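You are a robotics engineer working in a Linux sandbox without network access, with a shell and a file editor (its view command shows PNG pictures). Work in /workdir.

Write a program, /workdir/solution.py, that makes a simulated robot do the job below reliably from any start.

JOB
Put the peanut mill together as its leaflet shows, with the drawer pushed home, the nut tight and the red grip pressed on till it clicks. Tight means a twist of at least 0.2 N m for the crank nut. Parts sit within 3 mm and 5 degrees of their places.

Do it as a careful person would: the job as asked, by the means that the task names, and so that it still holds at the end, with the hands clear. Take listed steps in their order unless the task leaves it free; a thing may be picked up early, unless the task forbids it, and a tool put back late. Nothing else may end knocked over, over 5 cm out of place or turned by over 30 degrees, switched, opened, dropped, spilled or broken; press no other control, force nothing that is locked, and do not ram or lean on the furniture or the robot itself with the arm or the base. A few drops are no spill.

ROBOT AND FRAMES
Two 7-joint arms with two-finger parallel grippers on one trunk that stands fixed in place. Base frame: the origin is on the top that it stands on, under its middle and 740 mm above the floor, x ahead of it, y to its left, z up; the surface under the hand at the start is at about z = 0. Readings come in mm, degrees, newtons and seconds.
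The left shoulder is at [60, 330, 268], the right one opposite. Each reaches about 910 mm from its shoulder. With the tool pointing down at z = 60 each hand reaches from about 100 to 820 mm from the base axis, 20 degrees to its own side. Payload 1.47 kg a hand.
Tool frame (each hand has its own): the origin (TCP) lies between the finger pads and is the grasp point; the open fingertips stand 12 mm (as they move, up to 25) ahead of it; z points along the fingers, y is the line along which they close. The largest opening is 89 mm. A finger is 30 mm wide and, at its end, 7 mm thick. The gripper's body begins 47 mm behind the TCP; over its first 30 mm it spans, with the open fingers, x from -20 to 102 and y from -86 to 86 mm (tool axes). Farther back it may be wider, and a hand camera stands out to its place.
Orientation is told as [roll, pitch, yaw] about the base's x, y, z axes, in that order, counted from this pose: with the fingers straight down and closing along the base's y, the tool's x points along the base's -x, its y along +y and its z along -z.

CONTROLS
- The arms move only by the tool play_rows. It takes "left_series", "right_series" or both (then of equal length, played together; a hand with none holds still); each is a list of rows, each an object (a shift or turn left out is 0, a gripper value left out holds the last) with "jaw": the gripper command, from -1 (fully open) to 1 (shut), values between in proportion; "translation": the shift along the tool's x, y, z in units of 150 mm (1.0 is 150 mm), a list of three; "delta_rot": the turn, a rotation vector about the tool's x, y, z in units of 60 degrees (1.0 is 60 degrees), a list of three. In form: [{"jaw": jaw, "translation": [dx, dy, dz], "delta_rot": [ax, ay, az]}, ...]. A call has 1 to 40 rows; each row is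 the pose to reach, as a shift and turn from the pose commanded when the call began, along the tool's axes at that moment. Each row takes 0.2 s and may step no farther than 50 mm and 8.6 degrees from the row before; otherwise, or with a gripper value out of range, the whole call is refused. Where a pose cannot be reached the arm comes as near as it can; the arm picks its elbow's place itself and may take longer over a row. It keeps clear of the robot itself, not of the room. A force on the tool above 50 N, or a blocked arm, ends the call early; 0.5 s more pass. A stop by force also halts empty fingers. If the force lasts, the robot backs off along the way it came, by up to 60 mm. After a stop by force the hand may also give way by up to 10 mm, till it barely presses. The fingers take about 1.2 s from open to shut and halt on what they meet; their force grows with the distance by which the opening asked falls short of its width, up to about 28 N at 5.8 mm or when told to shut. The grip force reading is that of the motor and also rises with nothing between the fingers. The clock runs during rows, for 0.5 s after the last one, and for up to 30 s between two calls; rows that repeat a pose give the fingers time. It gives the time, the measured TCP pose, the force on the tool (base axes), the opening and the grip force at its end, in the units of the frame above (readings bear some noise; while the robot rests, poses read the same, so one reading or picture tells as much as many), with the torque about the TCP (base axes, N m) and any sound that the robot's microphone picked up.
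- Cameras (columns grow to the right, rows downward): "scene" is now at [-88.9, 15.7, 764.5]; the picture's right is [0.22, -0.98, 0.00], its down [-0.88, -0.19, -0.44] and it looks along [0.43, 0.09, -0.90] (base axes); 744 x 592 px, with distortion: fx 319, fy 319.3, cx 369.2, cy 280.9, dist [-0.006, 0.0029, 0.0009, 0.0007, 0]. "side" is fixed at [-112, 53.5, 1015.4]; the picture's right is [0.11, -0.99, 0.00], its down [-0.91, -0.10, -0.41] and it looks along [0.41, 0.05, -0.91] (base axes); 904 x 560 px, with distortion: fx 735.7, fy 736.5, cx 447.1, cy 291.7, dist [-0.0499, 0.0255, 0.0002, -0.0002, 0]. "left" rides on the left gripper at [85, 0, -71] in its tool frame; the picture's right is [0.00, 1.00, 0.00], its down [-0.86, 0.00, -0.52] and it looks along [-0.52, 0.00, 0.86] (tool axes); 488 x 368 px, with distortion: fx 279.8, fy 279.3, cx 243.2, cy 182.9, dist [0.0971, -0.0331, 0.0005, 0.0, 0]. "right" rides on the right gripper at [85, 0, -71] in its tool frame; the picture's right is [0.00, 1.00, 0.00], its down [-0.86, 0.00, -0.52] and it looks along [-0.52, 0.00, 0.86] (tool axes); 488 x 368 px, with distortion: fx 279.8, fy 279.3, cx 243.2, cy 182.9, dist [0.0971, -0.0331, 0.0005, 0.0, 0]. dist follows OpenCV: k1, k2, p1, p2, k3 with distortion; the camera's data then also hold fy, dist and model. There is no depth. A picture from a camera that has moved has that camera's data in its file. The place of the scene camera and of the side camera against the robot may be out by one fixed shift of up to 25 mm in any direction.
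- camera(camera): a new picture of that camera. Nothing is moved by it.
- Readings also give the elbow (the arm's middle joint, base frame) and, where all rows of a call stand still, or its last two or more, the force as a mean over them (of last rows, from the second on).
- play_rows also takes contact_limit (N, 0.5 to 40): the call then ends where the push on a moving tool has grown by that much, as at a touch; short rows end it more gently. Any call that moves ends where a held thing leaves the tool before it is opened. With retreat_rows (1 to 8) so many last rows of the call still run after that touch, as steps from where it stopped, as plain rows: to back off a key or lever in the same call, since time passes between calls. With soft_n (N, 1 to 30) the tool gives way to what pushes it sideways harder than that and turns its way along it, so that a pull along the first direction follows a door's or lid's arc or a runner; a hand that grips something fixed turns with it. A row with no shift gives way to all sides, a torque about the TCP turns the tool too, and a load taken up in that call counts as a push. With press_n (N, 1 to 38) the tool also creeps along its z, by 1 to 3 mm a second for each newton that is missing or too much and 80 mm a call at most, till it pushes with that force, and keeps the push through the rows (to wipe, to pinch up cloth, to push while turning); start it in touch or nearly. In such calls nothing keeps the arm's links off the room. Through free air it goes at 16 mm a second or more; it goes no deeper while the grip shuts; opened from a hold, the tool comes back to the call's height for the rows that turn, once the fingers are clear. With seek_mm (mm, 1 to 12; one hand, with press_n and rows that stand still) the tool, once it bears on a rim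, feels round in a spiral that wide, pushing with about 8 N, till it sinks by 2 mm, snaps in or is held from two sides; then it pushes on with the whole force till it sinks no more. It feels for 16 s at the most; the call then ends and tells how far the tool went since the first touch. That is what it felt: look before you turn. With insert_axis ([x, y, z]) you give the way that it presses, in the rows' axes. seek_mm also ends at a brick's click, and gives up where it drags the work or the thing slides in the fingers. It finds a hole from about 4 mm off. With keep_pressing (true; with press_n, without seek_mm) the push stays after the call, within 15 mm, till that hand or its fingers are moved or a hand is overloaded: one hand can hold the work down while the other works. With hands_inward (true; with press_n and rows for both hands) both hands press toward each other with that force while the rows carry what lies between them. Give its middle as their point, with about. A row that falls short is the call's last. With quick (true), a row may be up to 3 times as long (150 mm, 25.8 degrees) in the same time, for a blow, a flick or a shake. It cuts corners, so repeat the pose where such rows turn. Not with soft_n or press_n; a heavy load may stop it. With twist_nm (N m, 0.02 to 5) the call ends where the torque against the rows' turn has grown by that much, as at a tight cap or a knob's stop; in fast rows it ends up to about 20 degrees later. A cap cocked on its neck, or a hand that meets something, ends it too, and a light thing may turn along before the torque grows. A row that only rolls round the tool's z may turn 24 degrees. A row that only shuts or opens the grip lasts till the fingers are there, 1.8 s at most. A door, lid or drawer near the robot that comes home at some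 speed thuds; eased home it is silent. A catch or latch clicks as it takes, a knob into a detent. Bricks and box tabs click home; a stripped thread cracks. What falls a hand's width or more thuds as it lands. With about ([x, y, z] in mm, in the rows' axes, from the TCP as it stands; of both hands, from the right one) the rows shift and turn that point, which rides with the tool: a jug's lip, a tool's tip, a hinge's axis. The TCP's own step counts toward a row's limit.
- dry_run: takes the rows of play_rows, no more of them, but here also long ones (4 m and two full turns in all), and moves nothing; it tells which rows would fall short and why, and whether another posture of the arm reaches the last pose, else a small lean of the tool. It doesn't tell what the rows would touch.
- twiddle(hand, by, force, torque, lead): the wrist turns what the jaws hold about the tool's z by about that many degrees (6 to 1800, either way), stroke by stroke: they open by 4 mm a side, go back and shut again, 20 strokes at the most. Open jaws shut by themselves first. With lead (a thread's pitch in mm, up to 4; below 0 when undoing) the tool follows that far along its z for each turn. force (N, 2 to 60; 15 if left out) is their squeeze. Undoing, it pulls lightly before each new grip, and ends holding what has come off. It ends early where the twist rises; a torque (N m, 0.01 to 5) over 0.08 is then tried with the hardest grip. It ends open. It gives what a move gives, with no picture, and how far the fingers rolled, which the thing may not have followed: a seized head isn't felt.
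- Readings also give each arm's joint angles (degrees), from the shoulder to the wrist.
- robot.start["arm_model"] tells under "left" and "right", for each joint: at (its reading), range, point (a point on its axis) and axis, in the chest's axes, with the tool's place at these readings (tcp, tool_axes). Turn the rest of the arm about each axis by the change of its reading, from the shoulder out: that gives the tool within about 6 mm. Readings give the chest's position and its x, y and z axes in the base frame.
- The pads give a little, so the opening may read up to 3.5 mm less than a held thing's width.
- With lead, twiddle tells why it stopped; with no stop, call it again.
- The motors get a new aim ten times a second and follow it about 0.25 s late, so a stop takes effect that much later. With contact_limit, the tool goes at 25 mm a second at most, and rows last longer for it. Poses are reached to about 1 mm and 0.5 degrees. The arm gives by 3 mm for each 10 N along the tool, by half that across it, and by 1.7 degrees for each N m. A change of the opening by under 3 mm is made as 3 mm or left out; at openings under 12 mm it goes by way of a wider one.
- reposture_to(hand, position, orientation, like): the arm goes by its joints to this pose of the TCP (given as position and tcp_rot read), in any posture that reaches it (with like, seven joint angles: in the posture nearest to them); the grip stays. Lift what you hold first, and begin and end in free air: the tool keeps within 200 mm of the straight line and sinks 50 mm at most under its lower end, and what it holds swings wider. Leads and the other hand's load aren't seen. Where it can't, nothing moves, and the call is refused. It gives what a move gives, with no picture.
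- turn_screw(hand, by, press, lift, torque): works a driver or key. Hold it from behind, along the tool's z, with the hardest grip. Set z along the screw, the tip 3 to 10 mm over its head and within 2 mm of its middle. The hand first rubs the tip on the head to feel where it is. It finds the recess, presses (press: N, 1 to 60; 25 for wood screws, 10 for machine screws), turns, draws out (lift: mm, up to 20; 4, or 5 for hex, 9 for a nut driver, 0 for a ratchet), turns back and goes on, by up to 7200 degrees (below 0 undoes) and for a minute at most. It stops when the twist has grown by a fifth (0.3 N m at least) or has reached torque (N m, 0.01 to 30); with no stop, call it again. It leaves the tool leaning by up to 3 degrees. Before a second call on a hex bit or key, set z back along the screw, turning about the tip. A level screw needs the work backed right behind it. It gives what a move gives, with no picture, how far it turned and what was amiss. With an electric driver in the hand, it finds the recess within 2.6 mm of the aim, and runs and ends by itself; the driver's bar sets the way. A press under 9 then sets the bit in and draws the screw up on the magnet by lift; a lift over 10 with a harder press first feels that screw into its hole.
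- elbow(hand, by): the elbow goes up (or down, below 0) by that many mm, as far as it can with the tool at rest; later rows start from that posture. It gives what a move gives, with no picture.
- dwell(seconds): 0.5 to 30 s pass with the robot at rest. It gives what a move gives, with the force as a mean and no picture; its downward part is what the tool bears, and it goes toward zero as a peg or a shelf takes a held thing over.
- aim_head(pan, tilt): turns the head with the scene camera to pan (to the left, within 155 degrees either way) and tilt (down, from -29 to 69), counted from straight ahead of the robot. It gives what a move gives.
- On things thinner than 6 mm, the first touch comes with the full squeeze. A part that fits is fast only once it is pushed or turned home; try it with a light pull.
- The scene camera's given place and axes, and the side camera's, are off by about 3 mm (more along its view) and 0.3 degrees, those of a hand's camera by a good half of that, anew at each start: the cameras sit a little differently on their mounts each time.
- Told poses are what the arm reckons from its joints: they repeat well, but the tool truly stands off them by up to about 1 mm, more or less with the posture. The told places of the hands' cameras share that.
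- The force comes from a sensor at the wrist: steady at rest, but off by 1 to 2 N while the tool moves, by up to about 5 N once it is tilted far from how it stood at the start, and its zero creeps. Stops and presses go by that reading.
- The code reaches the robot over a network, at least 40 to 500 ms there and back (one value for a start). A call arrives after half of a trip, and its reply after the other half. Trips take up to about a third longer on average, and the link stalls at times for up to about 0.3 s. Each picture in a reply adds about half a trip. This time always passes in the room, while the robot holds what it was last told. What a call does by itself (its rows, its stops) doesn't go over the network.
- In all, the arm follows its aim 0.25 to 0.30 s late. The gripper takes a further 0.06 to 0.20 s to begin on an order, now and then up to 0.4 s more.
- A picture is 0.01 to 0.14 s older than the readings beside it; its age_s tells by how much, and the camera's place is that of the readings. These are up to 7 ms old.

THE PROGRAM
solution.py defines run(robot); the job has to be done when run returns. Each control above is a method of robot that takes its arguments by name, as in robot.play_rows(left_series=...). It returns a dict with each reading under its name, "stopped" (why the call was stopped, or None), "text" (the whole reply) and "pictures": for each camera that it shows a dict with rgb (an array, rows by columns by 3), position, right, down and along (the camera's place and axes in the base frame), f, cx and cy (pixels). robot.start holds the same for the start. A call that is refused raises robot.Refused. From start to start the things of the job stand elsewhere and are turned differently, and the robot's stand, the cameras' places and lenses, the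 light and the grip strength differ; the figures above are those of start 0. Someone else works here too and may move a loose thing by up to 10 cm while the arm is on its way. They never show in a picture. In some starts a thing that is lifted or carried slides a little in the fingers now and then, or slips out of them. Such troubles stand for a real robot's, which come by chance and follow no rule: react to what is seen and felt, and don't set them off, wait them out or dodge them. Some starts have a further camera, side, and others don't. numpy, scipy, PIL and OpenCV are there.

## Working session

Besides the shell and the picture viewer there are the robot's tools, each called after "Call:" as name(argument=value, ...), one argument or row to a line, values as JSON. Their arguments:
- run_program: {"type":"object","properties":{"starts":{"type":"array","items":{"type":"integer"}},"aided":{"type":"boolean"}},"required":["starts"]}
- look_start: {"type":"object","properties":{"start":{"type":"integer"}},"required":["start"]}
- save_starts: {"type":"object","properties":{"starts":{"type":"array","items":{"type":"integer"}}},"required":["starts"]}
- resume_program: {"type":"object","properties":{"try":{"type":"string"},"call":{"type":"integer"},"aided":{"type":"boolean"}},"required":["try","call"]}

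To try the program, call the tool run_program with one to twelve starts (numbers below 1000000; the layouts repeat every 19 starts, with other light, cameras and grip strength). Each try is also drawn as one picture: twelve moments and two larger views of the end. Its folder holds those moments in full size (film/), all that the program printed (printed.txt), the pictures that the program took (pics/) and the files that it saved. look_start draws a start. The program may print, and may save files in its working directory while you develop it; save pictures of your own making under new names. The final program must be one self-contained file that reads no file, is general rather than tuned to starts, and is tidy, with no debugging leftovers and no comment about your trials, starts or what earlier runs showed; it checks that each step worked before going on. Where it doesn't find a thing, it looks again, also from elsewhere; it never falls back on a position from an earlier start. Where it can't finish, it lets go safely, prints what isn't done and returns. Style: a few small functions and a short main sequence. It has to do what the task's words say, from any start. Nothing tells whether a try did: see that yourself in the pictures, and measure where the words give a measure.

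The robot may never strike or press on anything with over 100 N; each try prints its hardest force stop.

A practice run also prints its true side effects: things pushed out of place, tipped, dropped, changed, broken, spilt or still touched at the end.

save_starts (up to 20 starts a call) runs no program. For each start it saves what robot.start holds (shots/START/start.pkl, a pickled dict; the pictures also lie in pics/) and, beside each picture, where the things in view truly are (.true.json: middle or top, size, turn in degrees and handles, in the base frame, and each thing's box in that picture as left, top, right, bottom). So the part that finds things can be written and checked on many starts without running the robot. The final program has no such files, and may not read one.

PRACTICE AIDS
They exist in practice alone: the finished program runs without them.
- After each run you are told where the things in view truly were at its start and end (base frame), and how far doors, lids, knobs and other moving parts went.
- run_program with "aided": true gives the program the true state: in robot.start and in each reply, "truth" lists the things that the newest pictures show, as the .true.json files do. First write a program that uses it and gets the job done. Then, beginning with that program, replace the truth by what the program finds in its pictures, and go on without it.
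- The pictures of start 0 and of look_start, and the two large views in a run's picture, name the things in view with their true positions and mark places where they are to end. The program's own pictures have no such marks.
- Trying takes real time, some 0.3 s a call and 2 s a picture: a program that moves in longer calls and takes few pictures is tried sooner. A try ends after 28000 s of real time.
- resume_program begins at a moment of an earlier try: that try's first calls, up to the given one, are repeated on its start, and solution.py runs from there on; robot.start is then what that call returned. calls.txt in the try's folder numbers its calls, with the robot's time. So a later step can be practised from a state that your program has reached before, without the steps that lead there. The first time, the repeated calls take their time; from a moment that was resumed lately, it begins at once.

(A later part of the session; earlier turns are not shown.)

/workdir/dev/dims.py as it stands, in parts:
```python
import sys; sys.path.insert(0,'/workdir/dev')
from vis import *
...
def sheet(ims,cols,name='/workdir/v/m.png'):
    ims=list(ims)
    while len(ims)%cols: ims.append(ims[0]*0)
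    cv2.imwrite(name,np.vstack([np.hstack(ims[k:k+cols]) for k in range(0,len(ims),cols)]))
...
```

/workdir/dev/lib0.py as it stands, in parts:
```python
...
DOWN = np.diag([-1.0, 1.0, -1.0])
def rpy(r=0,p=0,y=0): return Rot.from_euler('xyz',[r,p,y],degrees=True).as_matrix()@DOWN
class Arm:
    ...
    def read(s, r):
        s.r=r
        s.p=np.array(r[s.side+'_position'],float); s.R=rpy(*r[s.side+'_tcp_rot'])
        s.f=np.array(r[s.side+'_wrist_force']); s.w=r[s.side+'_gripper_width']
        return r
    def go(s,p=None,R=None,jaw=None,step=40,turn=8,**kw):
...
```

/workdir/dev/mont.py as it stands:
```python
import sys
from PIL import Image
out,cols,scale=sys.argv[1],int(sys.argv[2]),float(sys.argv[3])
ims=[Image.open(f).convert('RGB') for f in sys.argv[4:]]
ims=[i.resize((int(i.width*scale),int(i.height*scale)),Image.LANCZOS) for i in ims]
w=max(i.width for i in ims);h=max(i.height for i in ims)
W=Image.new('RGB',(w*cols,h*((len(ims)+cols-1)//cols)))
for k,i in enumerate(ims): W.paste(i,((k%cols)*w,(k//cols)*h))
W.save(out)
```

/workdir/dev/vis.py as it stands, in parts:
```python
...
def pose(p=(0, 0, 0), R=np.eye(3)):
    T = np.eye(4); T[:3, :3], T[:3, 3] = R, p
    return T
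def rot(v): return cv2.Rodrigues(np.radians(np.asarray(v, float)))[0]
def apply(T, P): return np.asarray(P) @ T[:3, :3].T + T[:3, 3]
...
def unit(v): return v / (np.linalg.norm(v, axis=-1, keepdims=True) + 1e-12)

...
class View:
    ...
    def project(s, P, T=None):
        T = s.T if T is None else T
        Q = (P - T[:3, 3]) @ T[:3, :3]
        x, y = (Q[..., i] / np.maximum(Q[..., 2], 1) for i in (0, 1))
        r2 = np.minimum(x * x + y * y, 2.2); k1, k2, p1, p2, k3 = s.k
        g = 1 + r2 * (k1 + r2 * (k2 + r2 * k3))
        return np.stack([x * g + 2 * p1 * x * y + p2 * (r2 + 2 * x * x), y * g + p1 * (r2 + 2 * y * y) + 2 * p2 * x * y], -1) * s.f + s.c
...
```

View /workdir/v/m.png

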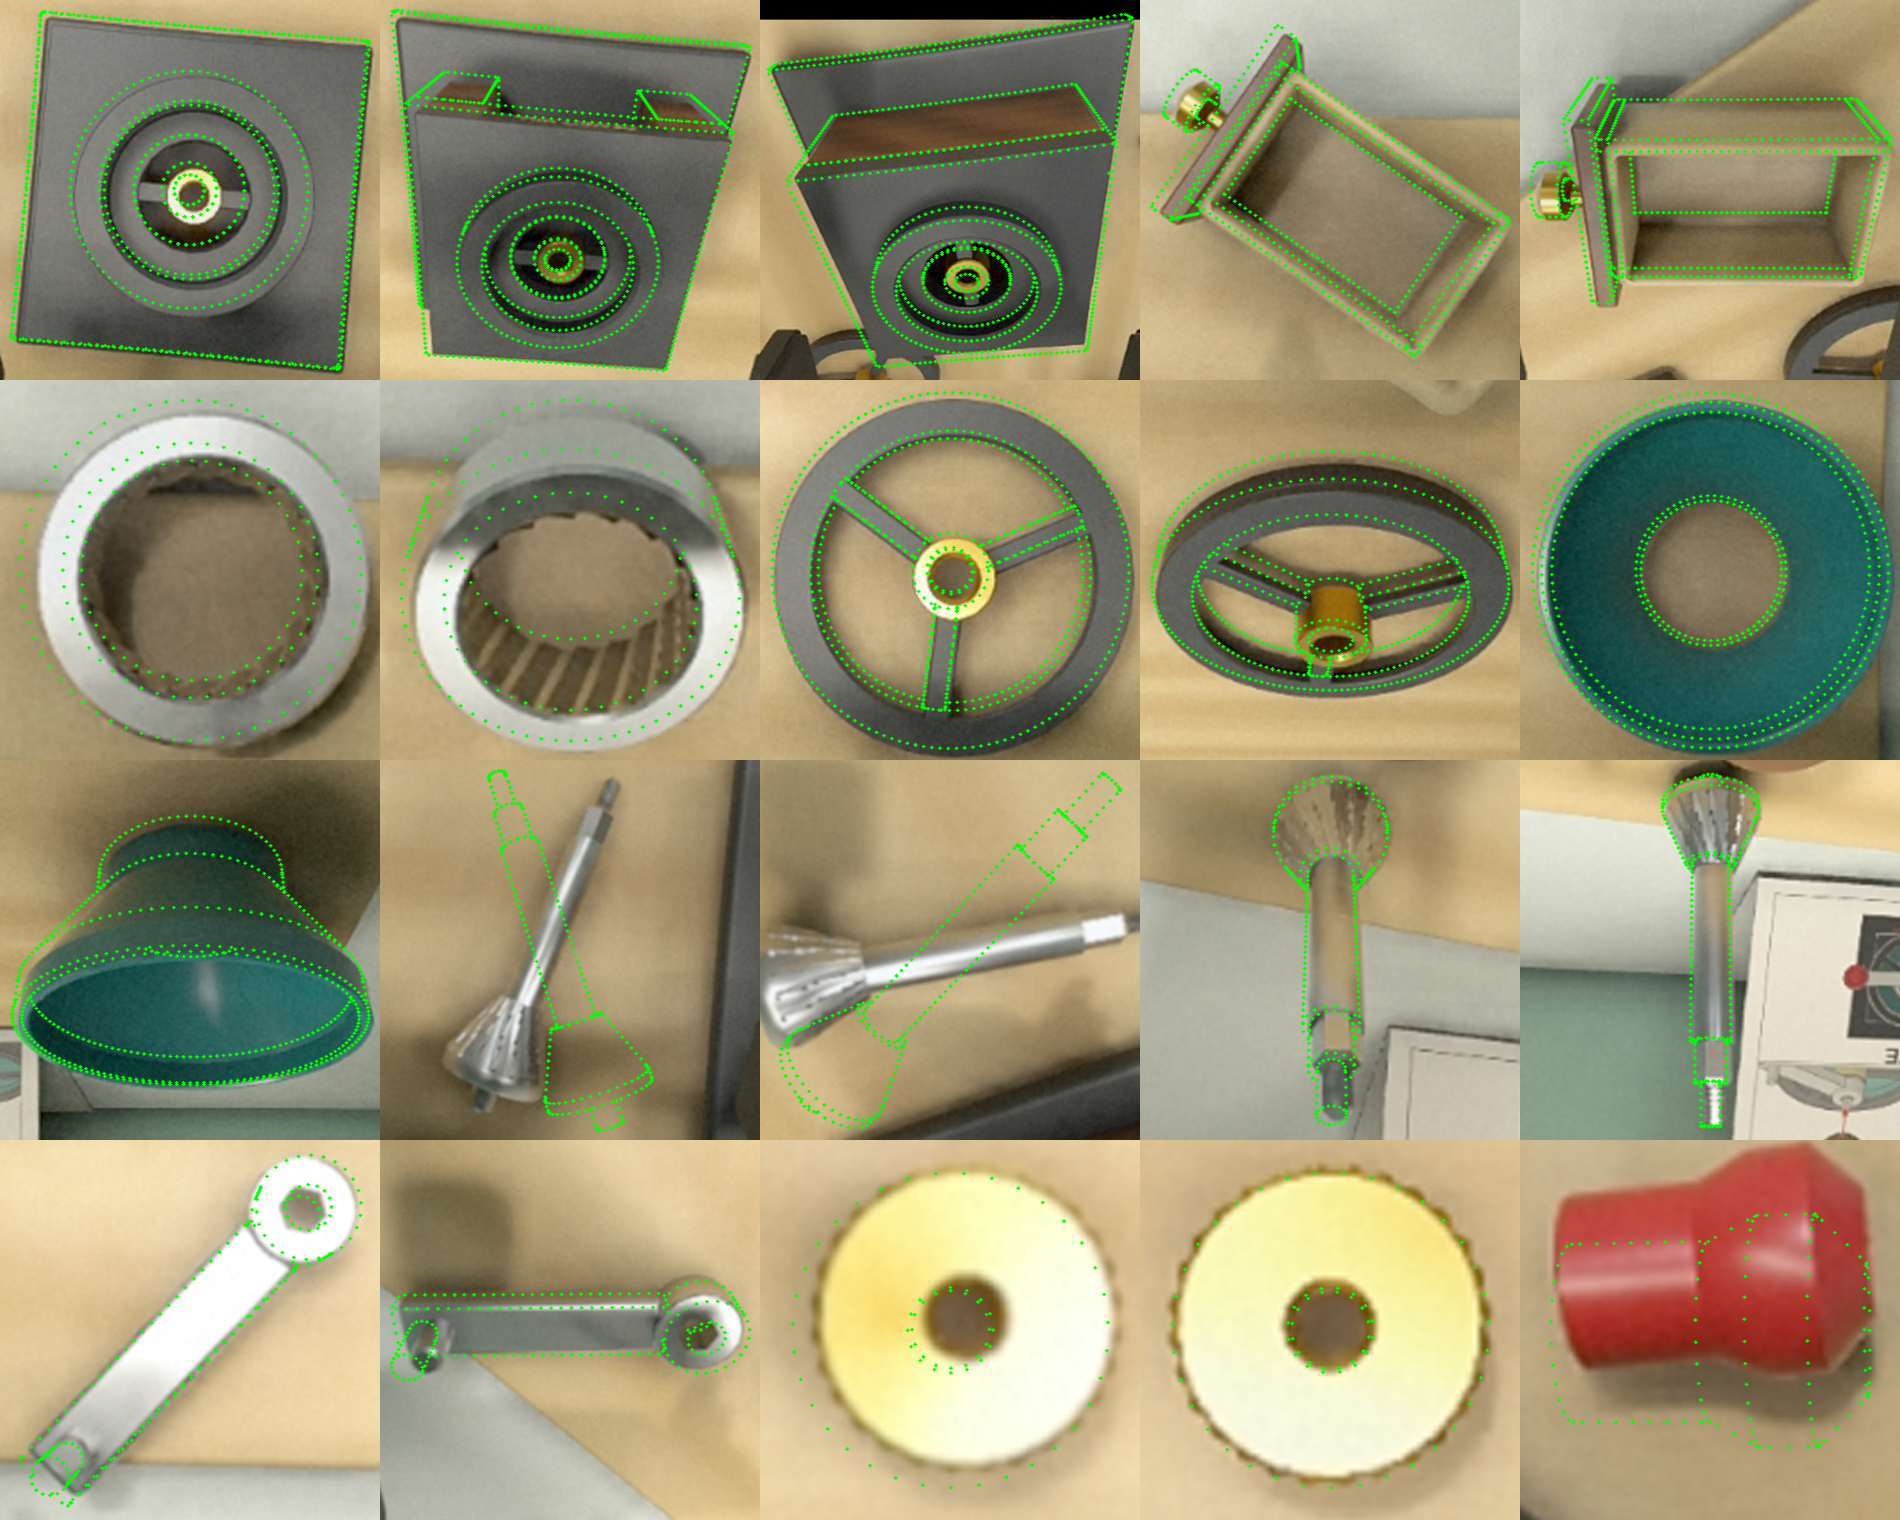

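```bash
cd /workdir; cat > dev/kin.py <<'EOF'
class Chain:
    def __init__(s, start, side):
        m = start['arm_model'][side]
        s.side = side
        s.at, s.range = np.array(m['at']), np.array(m['range'])
        s.point = np.array(m['point']) + start['chest position']
        s.axis = unit(np.array(m['axis']))
        s.tool = pose(start[side + '_position'], rpy(*start[side + '_tcp_rot']))
        s.skew = np.array([np.cross(np.eye(3), a) for a in s.axis])
    def frames(s, q):
        a = np.radians(np.atleast_2d(q) - s.at)[..., None, None]
        G = np.tile(np.eye(4), a.shape[:2] + (1, 1))
        G[..., :3, :3] += np.sin(a) * s.skew + (1 - np.cos(a)) * (s.skew @ s.skew)
        G[..., :3, 3] = s.point - (G[..., :3, :3] @ s.point[..., None])[..., 0]
        for j in range(1, 7): G[:, j] = G[:, j - 1] @ G[:, j]
        return G
    def fk(s, q): return s.frames(q)[:, 6] @ s.tool
    def solve(s, T, seed, n=40):
        q = np.array(seed, float)
        for i in range(n):
            G = s.frames(q); E = G[:, 6] @ s.tool
            w = (G[..., :3, :3] @ s.axis[..., None])[..., 0]
            p = (G[..., :3, :3] @ s.point[..., None])[..., 0] + G[..., :3, 3]
            J = np.concatenate([np.cross(w, E[:, None, :3, 3] - p), 250 * w], 2)
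            e = np.c_[T[:, :3, 3] - E[:, :3, 3], 250 * Rotation.from_matrix(T[:, :3, :3] @ E[:, :3, :3].transpose(0, 2, 1)).as_rotvec()]
            J[:, 2] *= 0.15
            d = np.degrees(J @ np.linalg.solve(J.transpose(0, 2, 1) @ J + 100 * np.eye(6), e[..., None]))[..., 0]
            d[:, 2] *= 0.15
            q += d / np.maximum(1, np.abs(d).max(1, keepdims=True) / 25)
            q[:, 6] = (q[:, 6] + 180) % 360 - 180
            q[:, :6] = np.clip(q[:, :6], s.range[:6, 0] + 2, s.range[:6, 1] - 2)
        return q, np.linalg.norm(e, axis=1)
    def seed(s, T, swivel=0):
        d = T[:, :2, 3] - 200 * T[:, :2, 2] - s.point[0, :2]
        az = np.degrees(np.arctan2(d[:, 1], d[:, 0])) * s.axis[0, 2]
        return np.c_[az, np.tile([0, swivel, 125, 0, 50, 0], (len(T), 1))]
def angles(R): return Rotation.from_matrix(R @ DOWN).as_euler('xyz', degrees=True)
EOF
cat dev/lib0.py dev/vis.py dev/kin.py > dev/t1.py; cat >> dev/t1.py <<'EOF'
EOF
cp dev/t1.py solution.py; cat >> dev/t1.py <<'EOF'
np.set_printoptions(precision=1,suppress=True,linewidth=150)
s=pickle.load(open('/workdir/shots/1/start.pkl','rb'))
S1=pickle.load(open('/workdir/runs/004_start1/shots.pkl','rb'))
c=Chain(s,'right')
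for k,(p,t,r) in S1.items():
    if r: print(k,c.fk(r['right_joint angles'])[0,:3,3]-r['right_position'])
for side in('left','right'):
  c=Chain(s,side); G=c.frames(np.zeros(7))[0]
  for j in range(7): print(apply(G[j],c.point[j]),G[j,:3,:3]@c.axis[j])
  print(c.fk(np.zeros(7)))
for r in (100,130,160,200,250,300,400,500,600,700):
    T=pose((60+r,-330,35),rpy(0,0,-90))[None]; print(r,*c.solve(T,c.seed(T)))
EOF
python3 dev/t1.py
cat >> solution.py <<'EOF'
def run(robot):
    np.set_printoptions(precision=1,suppress=True,linewidth=150)
    C={k:Chain(robot.start,k) for k in('left','right')}
    A={k:Arm(robot,k) for k in C}
    shots={}
    def rep(k,p,R):
        T=pose(p,R)[None]; q,e=C[k].solve(T,C[k].seed(T)); t0=A[k].r['clock']; q0=np.array(A[k].r[k+'_joint angles'])
        try:
            r=robot.reposture_to(hand=k,position=list(map(float,p)),orientation=list(angles(R)),like=list(q[0]))
        except robot.Refused as x:
            print('refused',k,p,q,e,x); return
        for a in A.values(): a.read(r)
        print(k,p,'q',q[0],e,'dq',np.array(r[k+'_joint angles'])-q[0],'dp',A[k].p-p,'t',round(r['clock']-t0,1),'maxdq',np.abs(q[0]-q0).max().round(),r['stopped'],r['text'].split('\n')[0][:200])
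    def snap(n,k):
        r=robot.camera(camera=k); c=r['pictures'][k]; shots[n]=(c,A['left'].r); cv2.imwrite(n+'.png',c['rgb'][:,:,::-1])
    rep('right',[300,-300,250],rpy(0,0,-90))
    rep('left',[300,150,250],rpy(0,0,90))
    rep('left',[300,150,250],rpy(0,0,270))
    rep('left',[300,100,230],rpy(0,0,90))
    rep('right',[300,-120,250],rpy(0,0,90)@rot([0,55,0]))
    snap('g0','right')
    A['left'].go(jaw=1); A['left'].go(jaw=1); snap('g1','right'); snap('f1','left')
    rep('left',[300,100,230],rpy(0,0,180)); snap('g2','right')
    A['left'].go(jaw=-1);A['left'].go(jaw=-1); snap('g3','right')
    for j in (-.5,0,.5,.8):
        r=A['left'].go(jaw=j); print(j,A['left'].w,r['clock']); snap(f'f{j}','left')
    rep('right',[300,-300,250],rpy(0,0,-90))
    for y in (-180,-90,0):
      for rr in (110,140,170,200):
        p=np.array([60+rr,-330,40]); R=rpy(0,0,y); a=A['right']
        d=a.R.T@(p-a.p); rv=Rotation.from_matrix(a.R.T@R).as_rotvec(degrees=True)
        print(y,rr,robot.dry_run(right_series=[dict(translation=list(d/150),delta_rot=list(rv/60))])['text'])
    pickle.dump(shots,open('shots.pkl','wb'))
EOF
```

```text
grip_top [0.  0.5 0.7]
grip_0 [-0.5 -0.2 -0.3]
grip_1 [-0.4  0.1 -0.1]
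body_top [ 0.3 -0.2  0.1]
body_1 [ 0.5 -0.2  0. ]
body_front [ 0.2  0.2 -0.1]
spindle_0 [-0.1  0.1 -0. ]
spindle_1 [-0.2  0.1  0.2]
nut_top [0.3 0.5 0.2]
ring_0 [-0.2  0.2  0.1]
[ 60.  330.  268.1] [ 0.  0. -1.]
[ 60.  330.  268.1] [ 0.  1. -0.]
[ 60.  330.  561.1] [-0.  0. -1.]
[112.5 330.  561.1] [ 0.  1. -0.]
[ 35.1 330.  903.6] [-0. -0. -1.]
[ 35.1 330.  903.6] [ 0.  1. -0.]
[ -40.9  330.  1000.6] [-0. -0. -1.]
[[[  -1.    -0.    -0.   -40.9]
  [   0.    -1.     0.   329.9]
  [  -0.     0.     1.  1150.8]
  [   0.     0.     0.     1. ]]]
[  60.  -330.   268.1] [0. 0. 1.]
[  60.  -330.   268.1] [ 0.  1. -0.]
[  60.  -330.   561.1] [0. 0. 1.]
[ 112.5 -330.   561.2] [ 0.  1. -0.]
[  35.1 -330.   903.7] [0. 0. 1.]
[  35.1 -330.   903.7] [ 0.  1. -0.]
[ -40.9 -330.  1000.7] [0. 0. 1.]
[[[  -1.    -0.     0.   -40.9]
  [   0.    -1.    -0.  -330.2]
  [   0.    -0.     1.  1150.5]
  [   0.     0.     0.     1. ]]]
100 [[  -0.3 -114.    -0.4  179.    -0.3  113.5  -90.1]] [135.4]
130 [[  -0.3 -114.    -0.5  179.    -0.4  102.4  -90. ]] [162.8]
160 [[ -0.  -74.3  -0.5 179.   -0.6  59.7 -89.8]] [162.3]
200 [[  0.2 -32.2  -0.4 179.   -0.4  29.3 -89.8]] [44.3]
250 [[  0.2 -17.   -0.3 173.1  -0.1  23.9 -89.9]] [0.]
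300 [[  0.2  -6.9  -0.2 163.5   0.1  23.5 -90. ]] [0.]
400 [[ -0.1   8.8   0.  143.6   0.1  27.6 -90. ]] [0.]
500 [[ -0.3  23.1   0.3 121.7  -0.1  35.3 -89.9]] [0.]
600 [[ -0.4  38.6   0.4  95.4  -0.3  46.  -89.8]] [0.]
700 [[ -0.3  61.3   0.5  54.7  -0.4  64.  -89.8]] [0.]
```

Call:
run_program(
  starts=[0],
)

```text
start 0: the program ran to its end; ended at 34 s after 36 calls; force stops 0; side effects: none; picture: runs/005_start0/film.png
truly, at the start (base frame, mm): peanut mill body middle [361.0, 30.0, 50.0], turned -95.0 degrees; meal drawer middle [214.0, 185.0, 34.0], turned -35.0 degrees; grinding ring middle [195.0, 42.0, 23.0], turned -170.0 degrees; grinding spindle middle [348.0, -94.0, 22.0], turned 63.0 degrees; mill hopper middle [403.0, 380.0, 40.0], turned 69.0 degrees; spindle guide middle [363.0, 199.0, 22.0], turned 23.0 degrees; mill crank middle [481.0, -209.0, 24.0], turned -44.0 degrees; crank nut middle [386.0, -248.0, 19.0], turned -175.0 degrees; crank grip middle [120.0, -254.0, 13.0], turned 63.0 degrees; peanut mill board middle [351.0, 65.0, 12.0], turned -91.0 degrees; peanut mill leaflet middle [643.0, 82.0, 133.0], turned -90.0 degrees
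truly, at the end (base frame, mm): peanut mill body middle [361.0, 30.0, 50.0], turned -95.0 degrees; meal drawer middle [214.0, 185.0, 34.0], turned -35.0 degrees; grinding ring middle [195.0, 42.0, 23.0], turned -170.0 degrees; grinding spindle middle [348.0, -94.0, 22.0], turned 63.0 degrees; mill hopper middle [403.0, 380.0, 40.0], turned 69.0 degrees; spindle guide middle [363.0, 199.0, 22.0], turned 23.0 degrees; mill crank middle [481.0, -209.0, 24.0], turned -44.0 degrees; crank nut middle [386.0, -248.0, 19.0], turned -175.0 degrees; crank grip middle [120.0, -254.0, 13.0], turned 63.0 degrees; peanut mill board middle [351.0, 65.0, 12.0], turned -91.0 degrees; peanut mill leaflet middle [643.0, 82.0, 133.0], turned -90.0 degrees
 144.5   0.4  70.5 126.4] [0.] dq [-3.  -0.   2.6  0.1  1.5 -0.1 -1.2] dp [-0.2 -0.3 -0.4] t 4.4 maxdq 179.0 None clock: 8.9
left [300, 100, 230] q [ 43.9 -27.   -0.1 142.3  -0.1  64.7 -46.2] [0.] dq [-0.4 -0.   0.5 -0.1  0.1  0.1  0.2] dp [ 0.1 -0.3  0. ] t 4.3 maxdq 171.0 None clock: 13.2
refused right [300, -120, 250] [[ 60.5   7.6   0.6 112.4 -24.9 109.6 153.7]] [0.] it found no way there; nothing moved
left [300, 100, 230] q [ 43.6 -27.    0.1 142.3   0.   64.8  43.7] [0.] dq [ 0.7  0.  -0.5 -0.1 -0.2  0.   0.3] dp [ 0.   0.  -0.2] t 3.3 maxdq 90.0 None clock: 20.0
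-0.5 66.8 25.1
0 44.7 26.8
0.5 22.1 28.4
0.8 8.0 30.0
right [300, -300, 250] q [  7.7 -48.7  -0.5 152.1  -0.4  76.5 -82.4] [0.] dq [-0.5  0.1  0.5 -0.   0.2 -0.  -0.5] dp [ 0.1 -0.2 -0.3] t 11.2 maxdq 1.0 None clock: 31.2
-180 110 right hand would fall short: row 1 (row 1: joint 2, 4 at its end (1 is at the shoulder); short by 65.0 mm and 23.0 degrees; no clear posture reaches the last pose from here; it does with the tool turned by [0.0, 15.0, 0.0] degrees about the base axes)
-180 140 right hand would fall short: row 1 (row 1: joint 2, 4 at its end (1 is at the shoulder); short by 38.0 mm and 13.0 degrees; another posture of the arm reaches the last pose)
-180 170 every row is in reach
-180 200 every row is in reach
-90 110 right hand would fall short: row 1 (row 1: joint 4 at its end (1 is at the shoulder); short by 96.0 mm and 0.0 degrees; no clear posture reaches the last pose from here)
-90 140 right hand would fall short: row 1 (row 1: joint 4 at its end (1 is at the shoulder); short by 47.0 mm and 0.0 degrees; no clear posture reaches the last pose from here; it does with the tool turned by [0.0, 30.0, 0.0] degrees about the base axes)
-90 170 every row is in reach
-90 200 every row is in reach
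0 110 right hand would fall short: row 1 (row 1: the arm would meet the robot's body; short by 77.0 mm and 27.0 degrees; no clear posture reaches the last pose from here)
0 140 right hand would fall short: row 1 (row 1: the arm would meet the robot's body; short by 54.0 mm and 20.0 degrees; no clear posture reaches the last pose from here; it does with the tool turned by [-21.0, 21.0, 0.0] degrees about the base axes)
0 170 right hand would fall short: row 1 (row 1: the arm would meet the robot's body; short by 29.0 mm and 11.0 degrees; no clear posture reaches the last pose from here; it does with the tool turned by [-11.0, 11.0, 0.0] degrees about the base axes)
0 200 every row is in reach
```

```bash
cd /workdir/runs/005_start0; head -5 printed.txt | cut -c1-250; head -12 calls.txt; python3 ../../dev/mont.py ../../v/m.png 4 0.95 g0.png g1.png g2.png g3.png f-0.5.png f0.png f0.5.png f1.png film/01* film/02* film/03* film/04*; ls film
```

```text
right [300, -300, 250] q [  7.7 -48.7  -0.5 152.1  -0.4  76.5 -82.4] [0.] dq [-0.6  0.   0.5  0.1  0.3 -0.  -0.4] dp [-0.1 -0.6 -0.7] t 1.9 maxdq 53.0 None clock: 1.9
left [300, 150, 250] q [ 37.1 -34.9  -0.2 144.4  -0.1  70.4 -53.1] [0.] dq [-0.6 -0.1  0.8  0.2  0.2 -0.1  0.2] dp [ 0.1 -0.4 -0.1] t 2.6 maxdq 88.0 None clock: 4.5
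left [300, 150, 250] q [ 36.1 -35.    0.6 144.5   0.4  70.5 126.4] [0.] dq [-3.  -0.   2.6  0.1  1.5 -0.1 -1.2] dp [-0.2 -0.3 -0.4] t 4.4 maxdq 179.0 None clock: 8.9
left [300, 100, 230] q [ 43.9 -27.   -0.1 142.3  -0.1  64.7 -46.2] [0.] dq [-0.4 -0.   0.5 -0.1  0.1  0.1  0.2] dp [ 0.1 -0.3  0. ] t 4.3 maxdq 171.0 None clock: 13.2
refused right [300, -120, 250] [[ 60.5   7.6   0.6 112.4 -24.9 109.6 153.7]] [0.] it found no way there; nothing moved
1 1.9 s reposture_to
2 4.5 s reposture_to
3 8.9 s reposture_to
4 13.2 s reposture_to
5 13.6 s camera
6 15.8 s play_rows
7 16.7 s play_rows
8 16.9 s camera
9 17.2 s camera
10 20.0 s reposture_to
11 20.2 s camera
12 22.4 s play_rows
00_0s.png
01_9s.png
02_9s.png
03_16s.png
04_16s.png
05_22s.png
06_22s.png
07_28s.png
08_28s.png
09_34s.png
10_34s.png
11_34s.png
```

View /workdir/v/m.png

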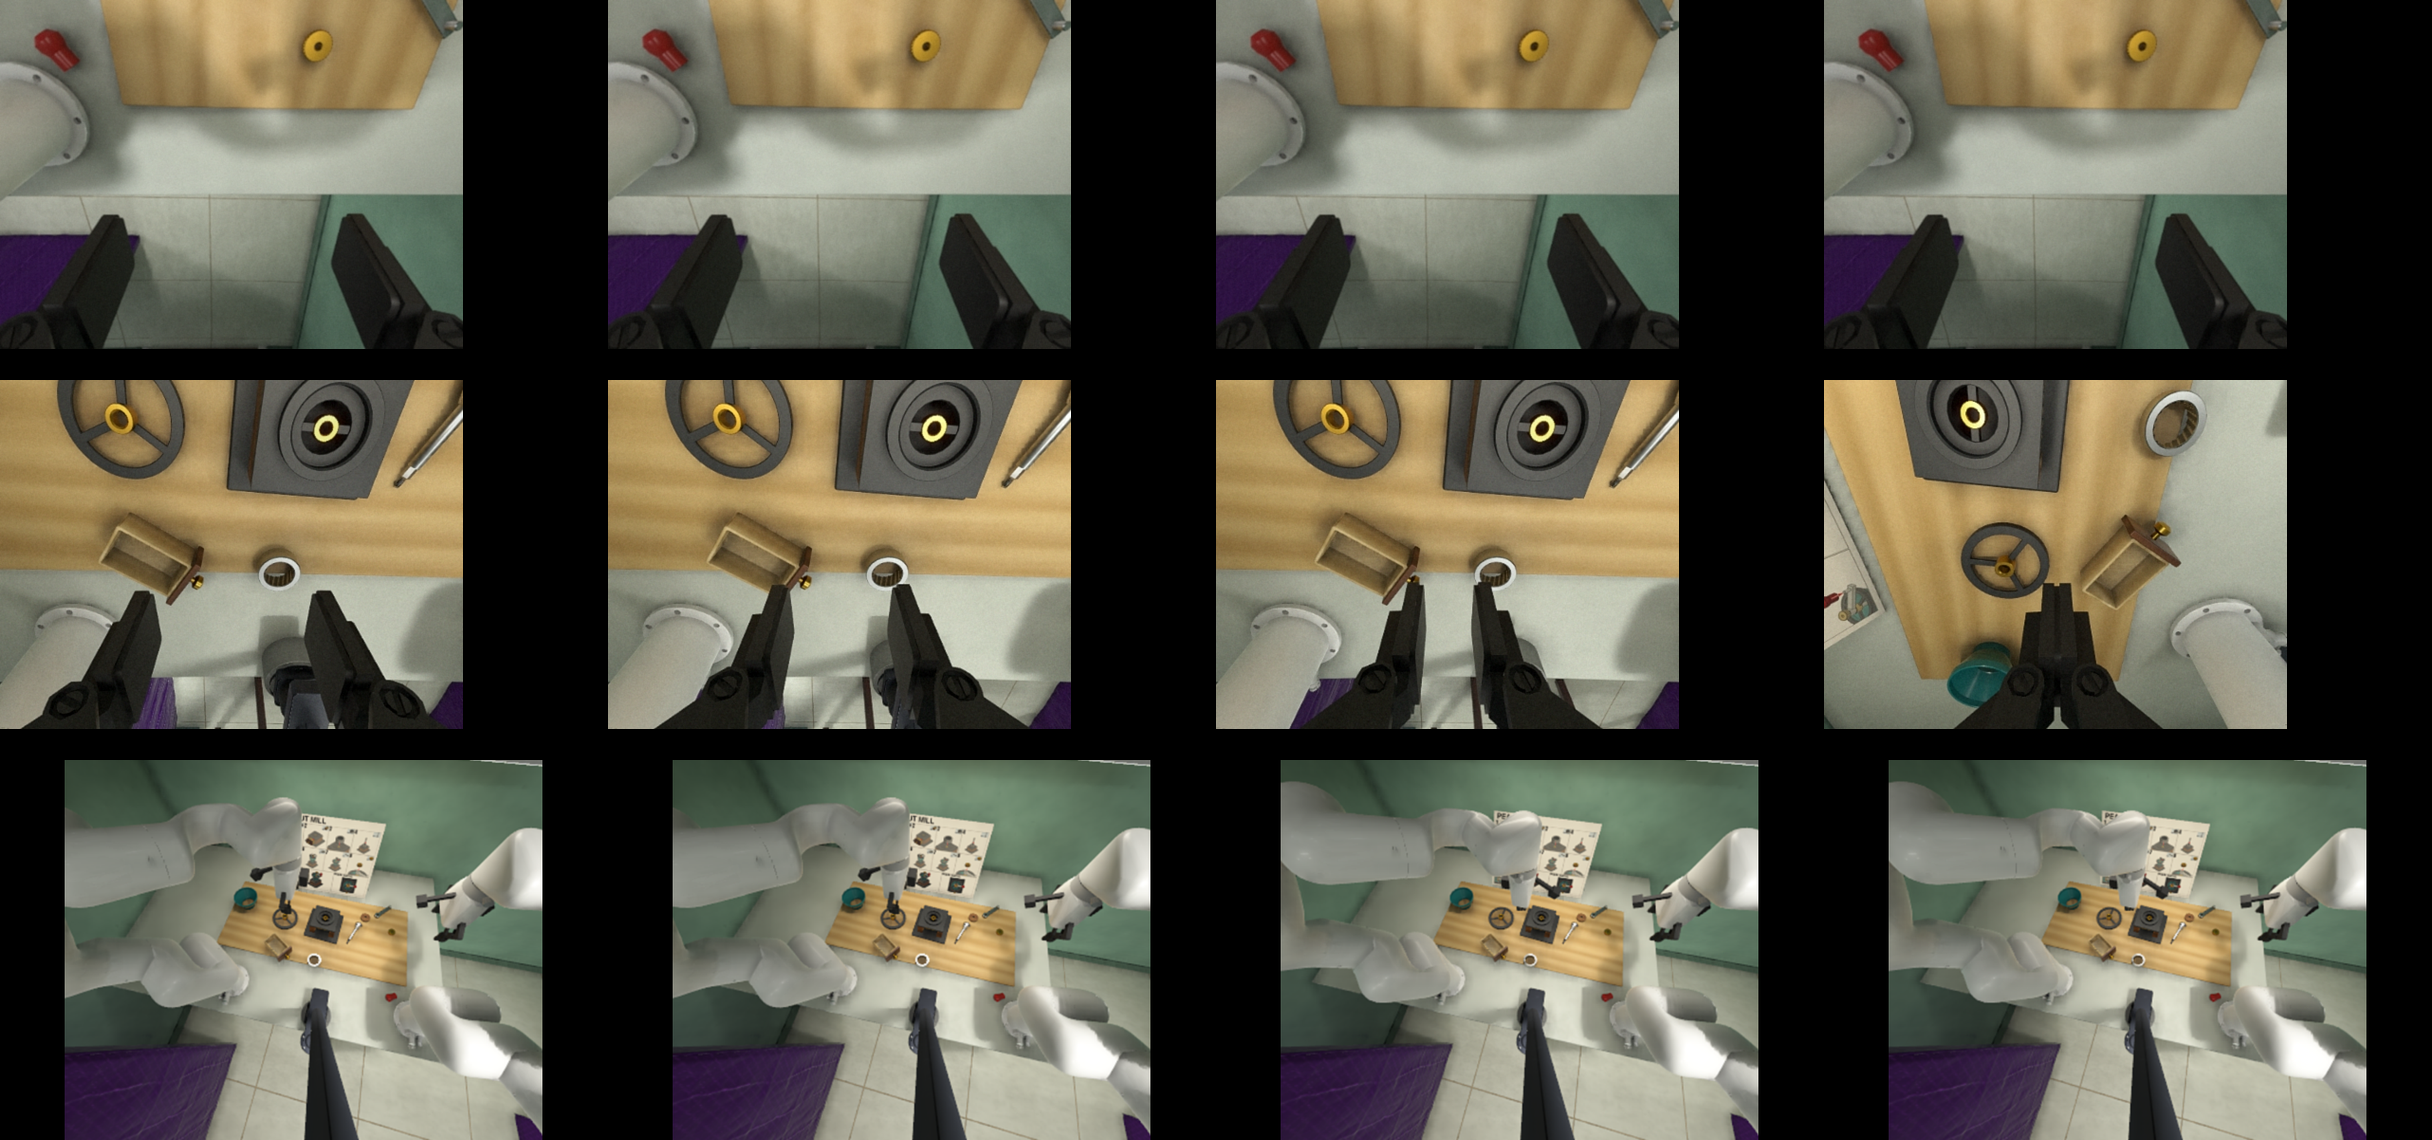

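```bash
cd /workdir; python3 - <<'EOF'
s=open('solution.py').read()
i=s.index("    rep('right',[300,-300,250],rpy(0,0,-90))")
s=s[:i]+'''    rep('right',[380,-200,250],rpy(0,0,-90))
    rep('right',[380,-200,250],rpy(0,0,90))
    rep('left',[350,100,180],rpy(0,0,90))
    rep('right',[380,-60,200],rpy(0,0,90)@rot([0,-58,0]))
    snap('g0','right')
    A['left'].go(jaw=1); snap('g1','right')
    rep('left',[350,100,180],rpy(0,0,180)); snap('g2','right')
    A['left'].go(jaw=-1); snap('g3','right')
    rep('left',[350,250,100],rpy(0,0,180)); snap('g4','right')
    pickle.dump(shots,open('shots.pkl','wb'))
'''
open('solution.py','w').write(s)
EOF
```

```text
(no output)
```

Call:
run_program(
  starts=[0],
  aided=true,
)

```text
start 0: the program ran to its end; ended at 22 s after 13 calls; force stops 0; side effects: none; picture: runs/006_start0/film.png
truly, at the start (base frame, mm): peanut mill body middle [361.0, 30.0, 50.0], turned -95.0 degrees; meal drawer middle [214.0, 185.0, 34.0], turned -35.0 degrees; grinding ring middle [195.0, 42.0, 23.0], turned -170.0 degrees; grinding spindle middle [348.0, -94.0, 22.0], turned 63.0 degrees; mill hopper middle [403.0, 380.0, 40.0], turned 69.0 degrees; spindle guide middle [363.0, 199.0, 22.0], turned 23.0 degrees; mill crank middle [481.0, -209.0, 24.0], turned -44.0 degrees; crank nut middle [386.0, -248.0, 19.0], turned -175.0 degrees; crank grip middle [120.0, -254.0, 13.0], turned 63.0 degrees; peanut mill board middle [351.0, 65.0, 12.0], turned -91.0 degrees; peanut mill leaflet middle [643.0, 82.0, 133.0], turned -90.0 degrees
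truly, at the end (base frame, mm): peanut mill body middle [361.0, 30.0, 50.0], turned -95.0 degrees; meal drawer middle [214.0, 185.0, 34.0], turned -35.0 degrees; grinding ring middle [195.0, 42.0, 23.0], turned -170.0 degrees; grinding spindle middle [348.0, -94.0, 22.0], turned 63.0 degrees; mill hopper middle [403.0, 380.0, 40.0], turned 69.0 degrees; spindle guide middle [363.0, 199.0, 22.0], turned 23.0 degrees; mill crank middle [481.0, -209.0, 24.0], turned -44.0 degrees; crank nut middle [386.0, -248.0, 19.0], turned -175.0 degrees; crank grip middle [120.0, -254.0, 13.0], turned 63.0 degrees; peanut mill board middle [351.0, 65.0, 12.0], turned -91.0 degrees; peanut mill leaflet middle [643.0, 82.0, 133.0], turned -90.0 degrees
right [380, -200, 250] q [ 22.3 -25.1  -0.2 137.6  -0.1  67.5 -67.8] [0.] dq [ 0.3  0.1 -0.4 -0.1 -0.1  0.1  0.1] dp [ 0.5 -0.6 -0.1] t 2.2 maxdq 67.0 None clock: 2.2
right [380, -200, 250] q [ 21.6 -25.    0.4 137.4   0.2  67.6 111.9] [0.] dq [-0.8 -0.1  0.8  0.1  0.2  0.1 -0.2] dp [-0.1 -0.1 -0.3] t 4.4 maxdq 180.0 None clock: 6.6
left [350, 100, 180] q [ 38.5 -15.7  -0.1 141.5  -0.   54.2 -51.6] [0.] dq [ 1.4  0.  -1.3 -0.  -0.6  0.1  0.7] dp [0.  0.1 0. ] t 2.7 maxdq 90.0 None clock: 9.3
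right [380, -60, 200] q [ 18.1 -13.7   0.  150.2  77.8  55.6  52.5] [0.] dq [ 0.4  0.3 -0.4 -0.3 -0.4  0.1  0.2] dp [0.6 0.3 0. ] t 2.4 maxdq 77.0 None clock: 11.7
left [350, 100, 180] q [ 38.3 -15.7   0.  141.5  -0.   54.2  38.4] [0.] dq [-1.4  0.   1.4 -0.   0.7 -0.  -0.4] dp [ 0.  -0.1 -0.4] t 2.9 maxdq 89.0 None clock: 17.1
left [350, 250, 100] q [ 15.4 -20.5   0.  160.8  -0.   39.7  15.4] [0.] dq [-0.1 -0.  -0.  -0.1  0.4  0.1 -0.4] dp [0.3 0.2 0.5] t 1.6 maxdq 23.0 None clock: 21.2
```

```bash
cd /workdir; cat > dev/t2.py <<'EOF'
import sys; sys.path.insert(0,'/workdir/dev')
from dims import *
from lib0 import rpy
S=pickle.load(open('/workdir/runs/006_start0/shots.pkl','rb'))
ims=[]
for k,ax,off in (('g0',0,-15),('g1',0,-15),('g2',1,0),('g4',1,0)):
    c,r=S[k]; v=View(c); T=pose(r['left_position'],rpy(*r['left_tcp_rot']))
    px=2.4 if k!='g4' else 1.2; n=600
    a,b=np.meshgrid((np.arange(n)-n/2)/px,(np.arange(n)-n)/px+40)
    P=np.stack([0*a+off,a,b] if ax==0 else [a,0*a+off,b],-1)
    im=cv2.remap(v.rgb[:,:,::-1].copy(),v.project(apply(T,P)).astype(np.float32),None,cv2.INTER_CUBIC)
    im=(255*(im/255.)**0.6).astype(np.uint8); st=20 if px>2 else 40
    for t in range(-480,241,st):
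        x=int(t*px+n/2); y=int((t-40)*px+n); o=im.copy()
        cv2.line(o,(x,0),(x,n),(0,255,0),1); cv2.line(o,(0,y),(n,y),(0,255,0),1); im=cv2.addWeighted(im,.7,o,.3,0)
        cv2.putText(im,str(t),(x,12),0,.35,(0,0,255)); cv2.putText(im,str(t),(0,y),0,.35,(0,0,255))
    ims.append(im)
sheet(ims,2)
EOF
python3 dev/t2.py
```

```text
(no output)
```

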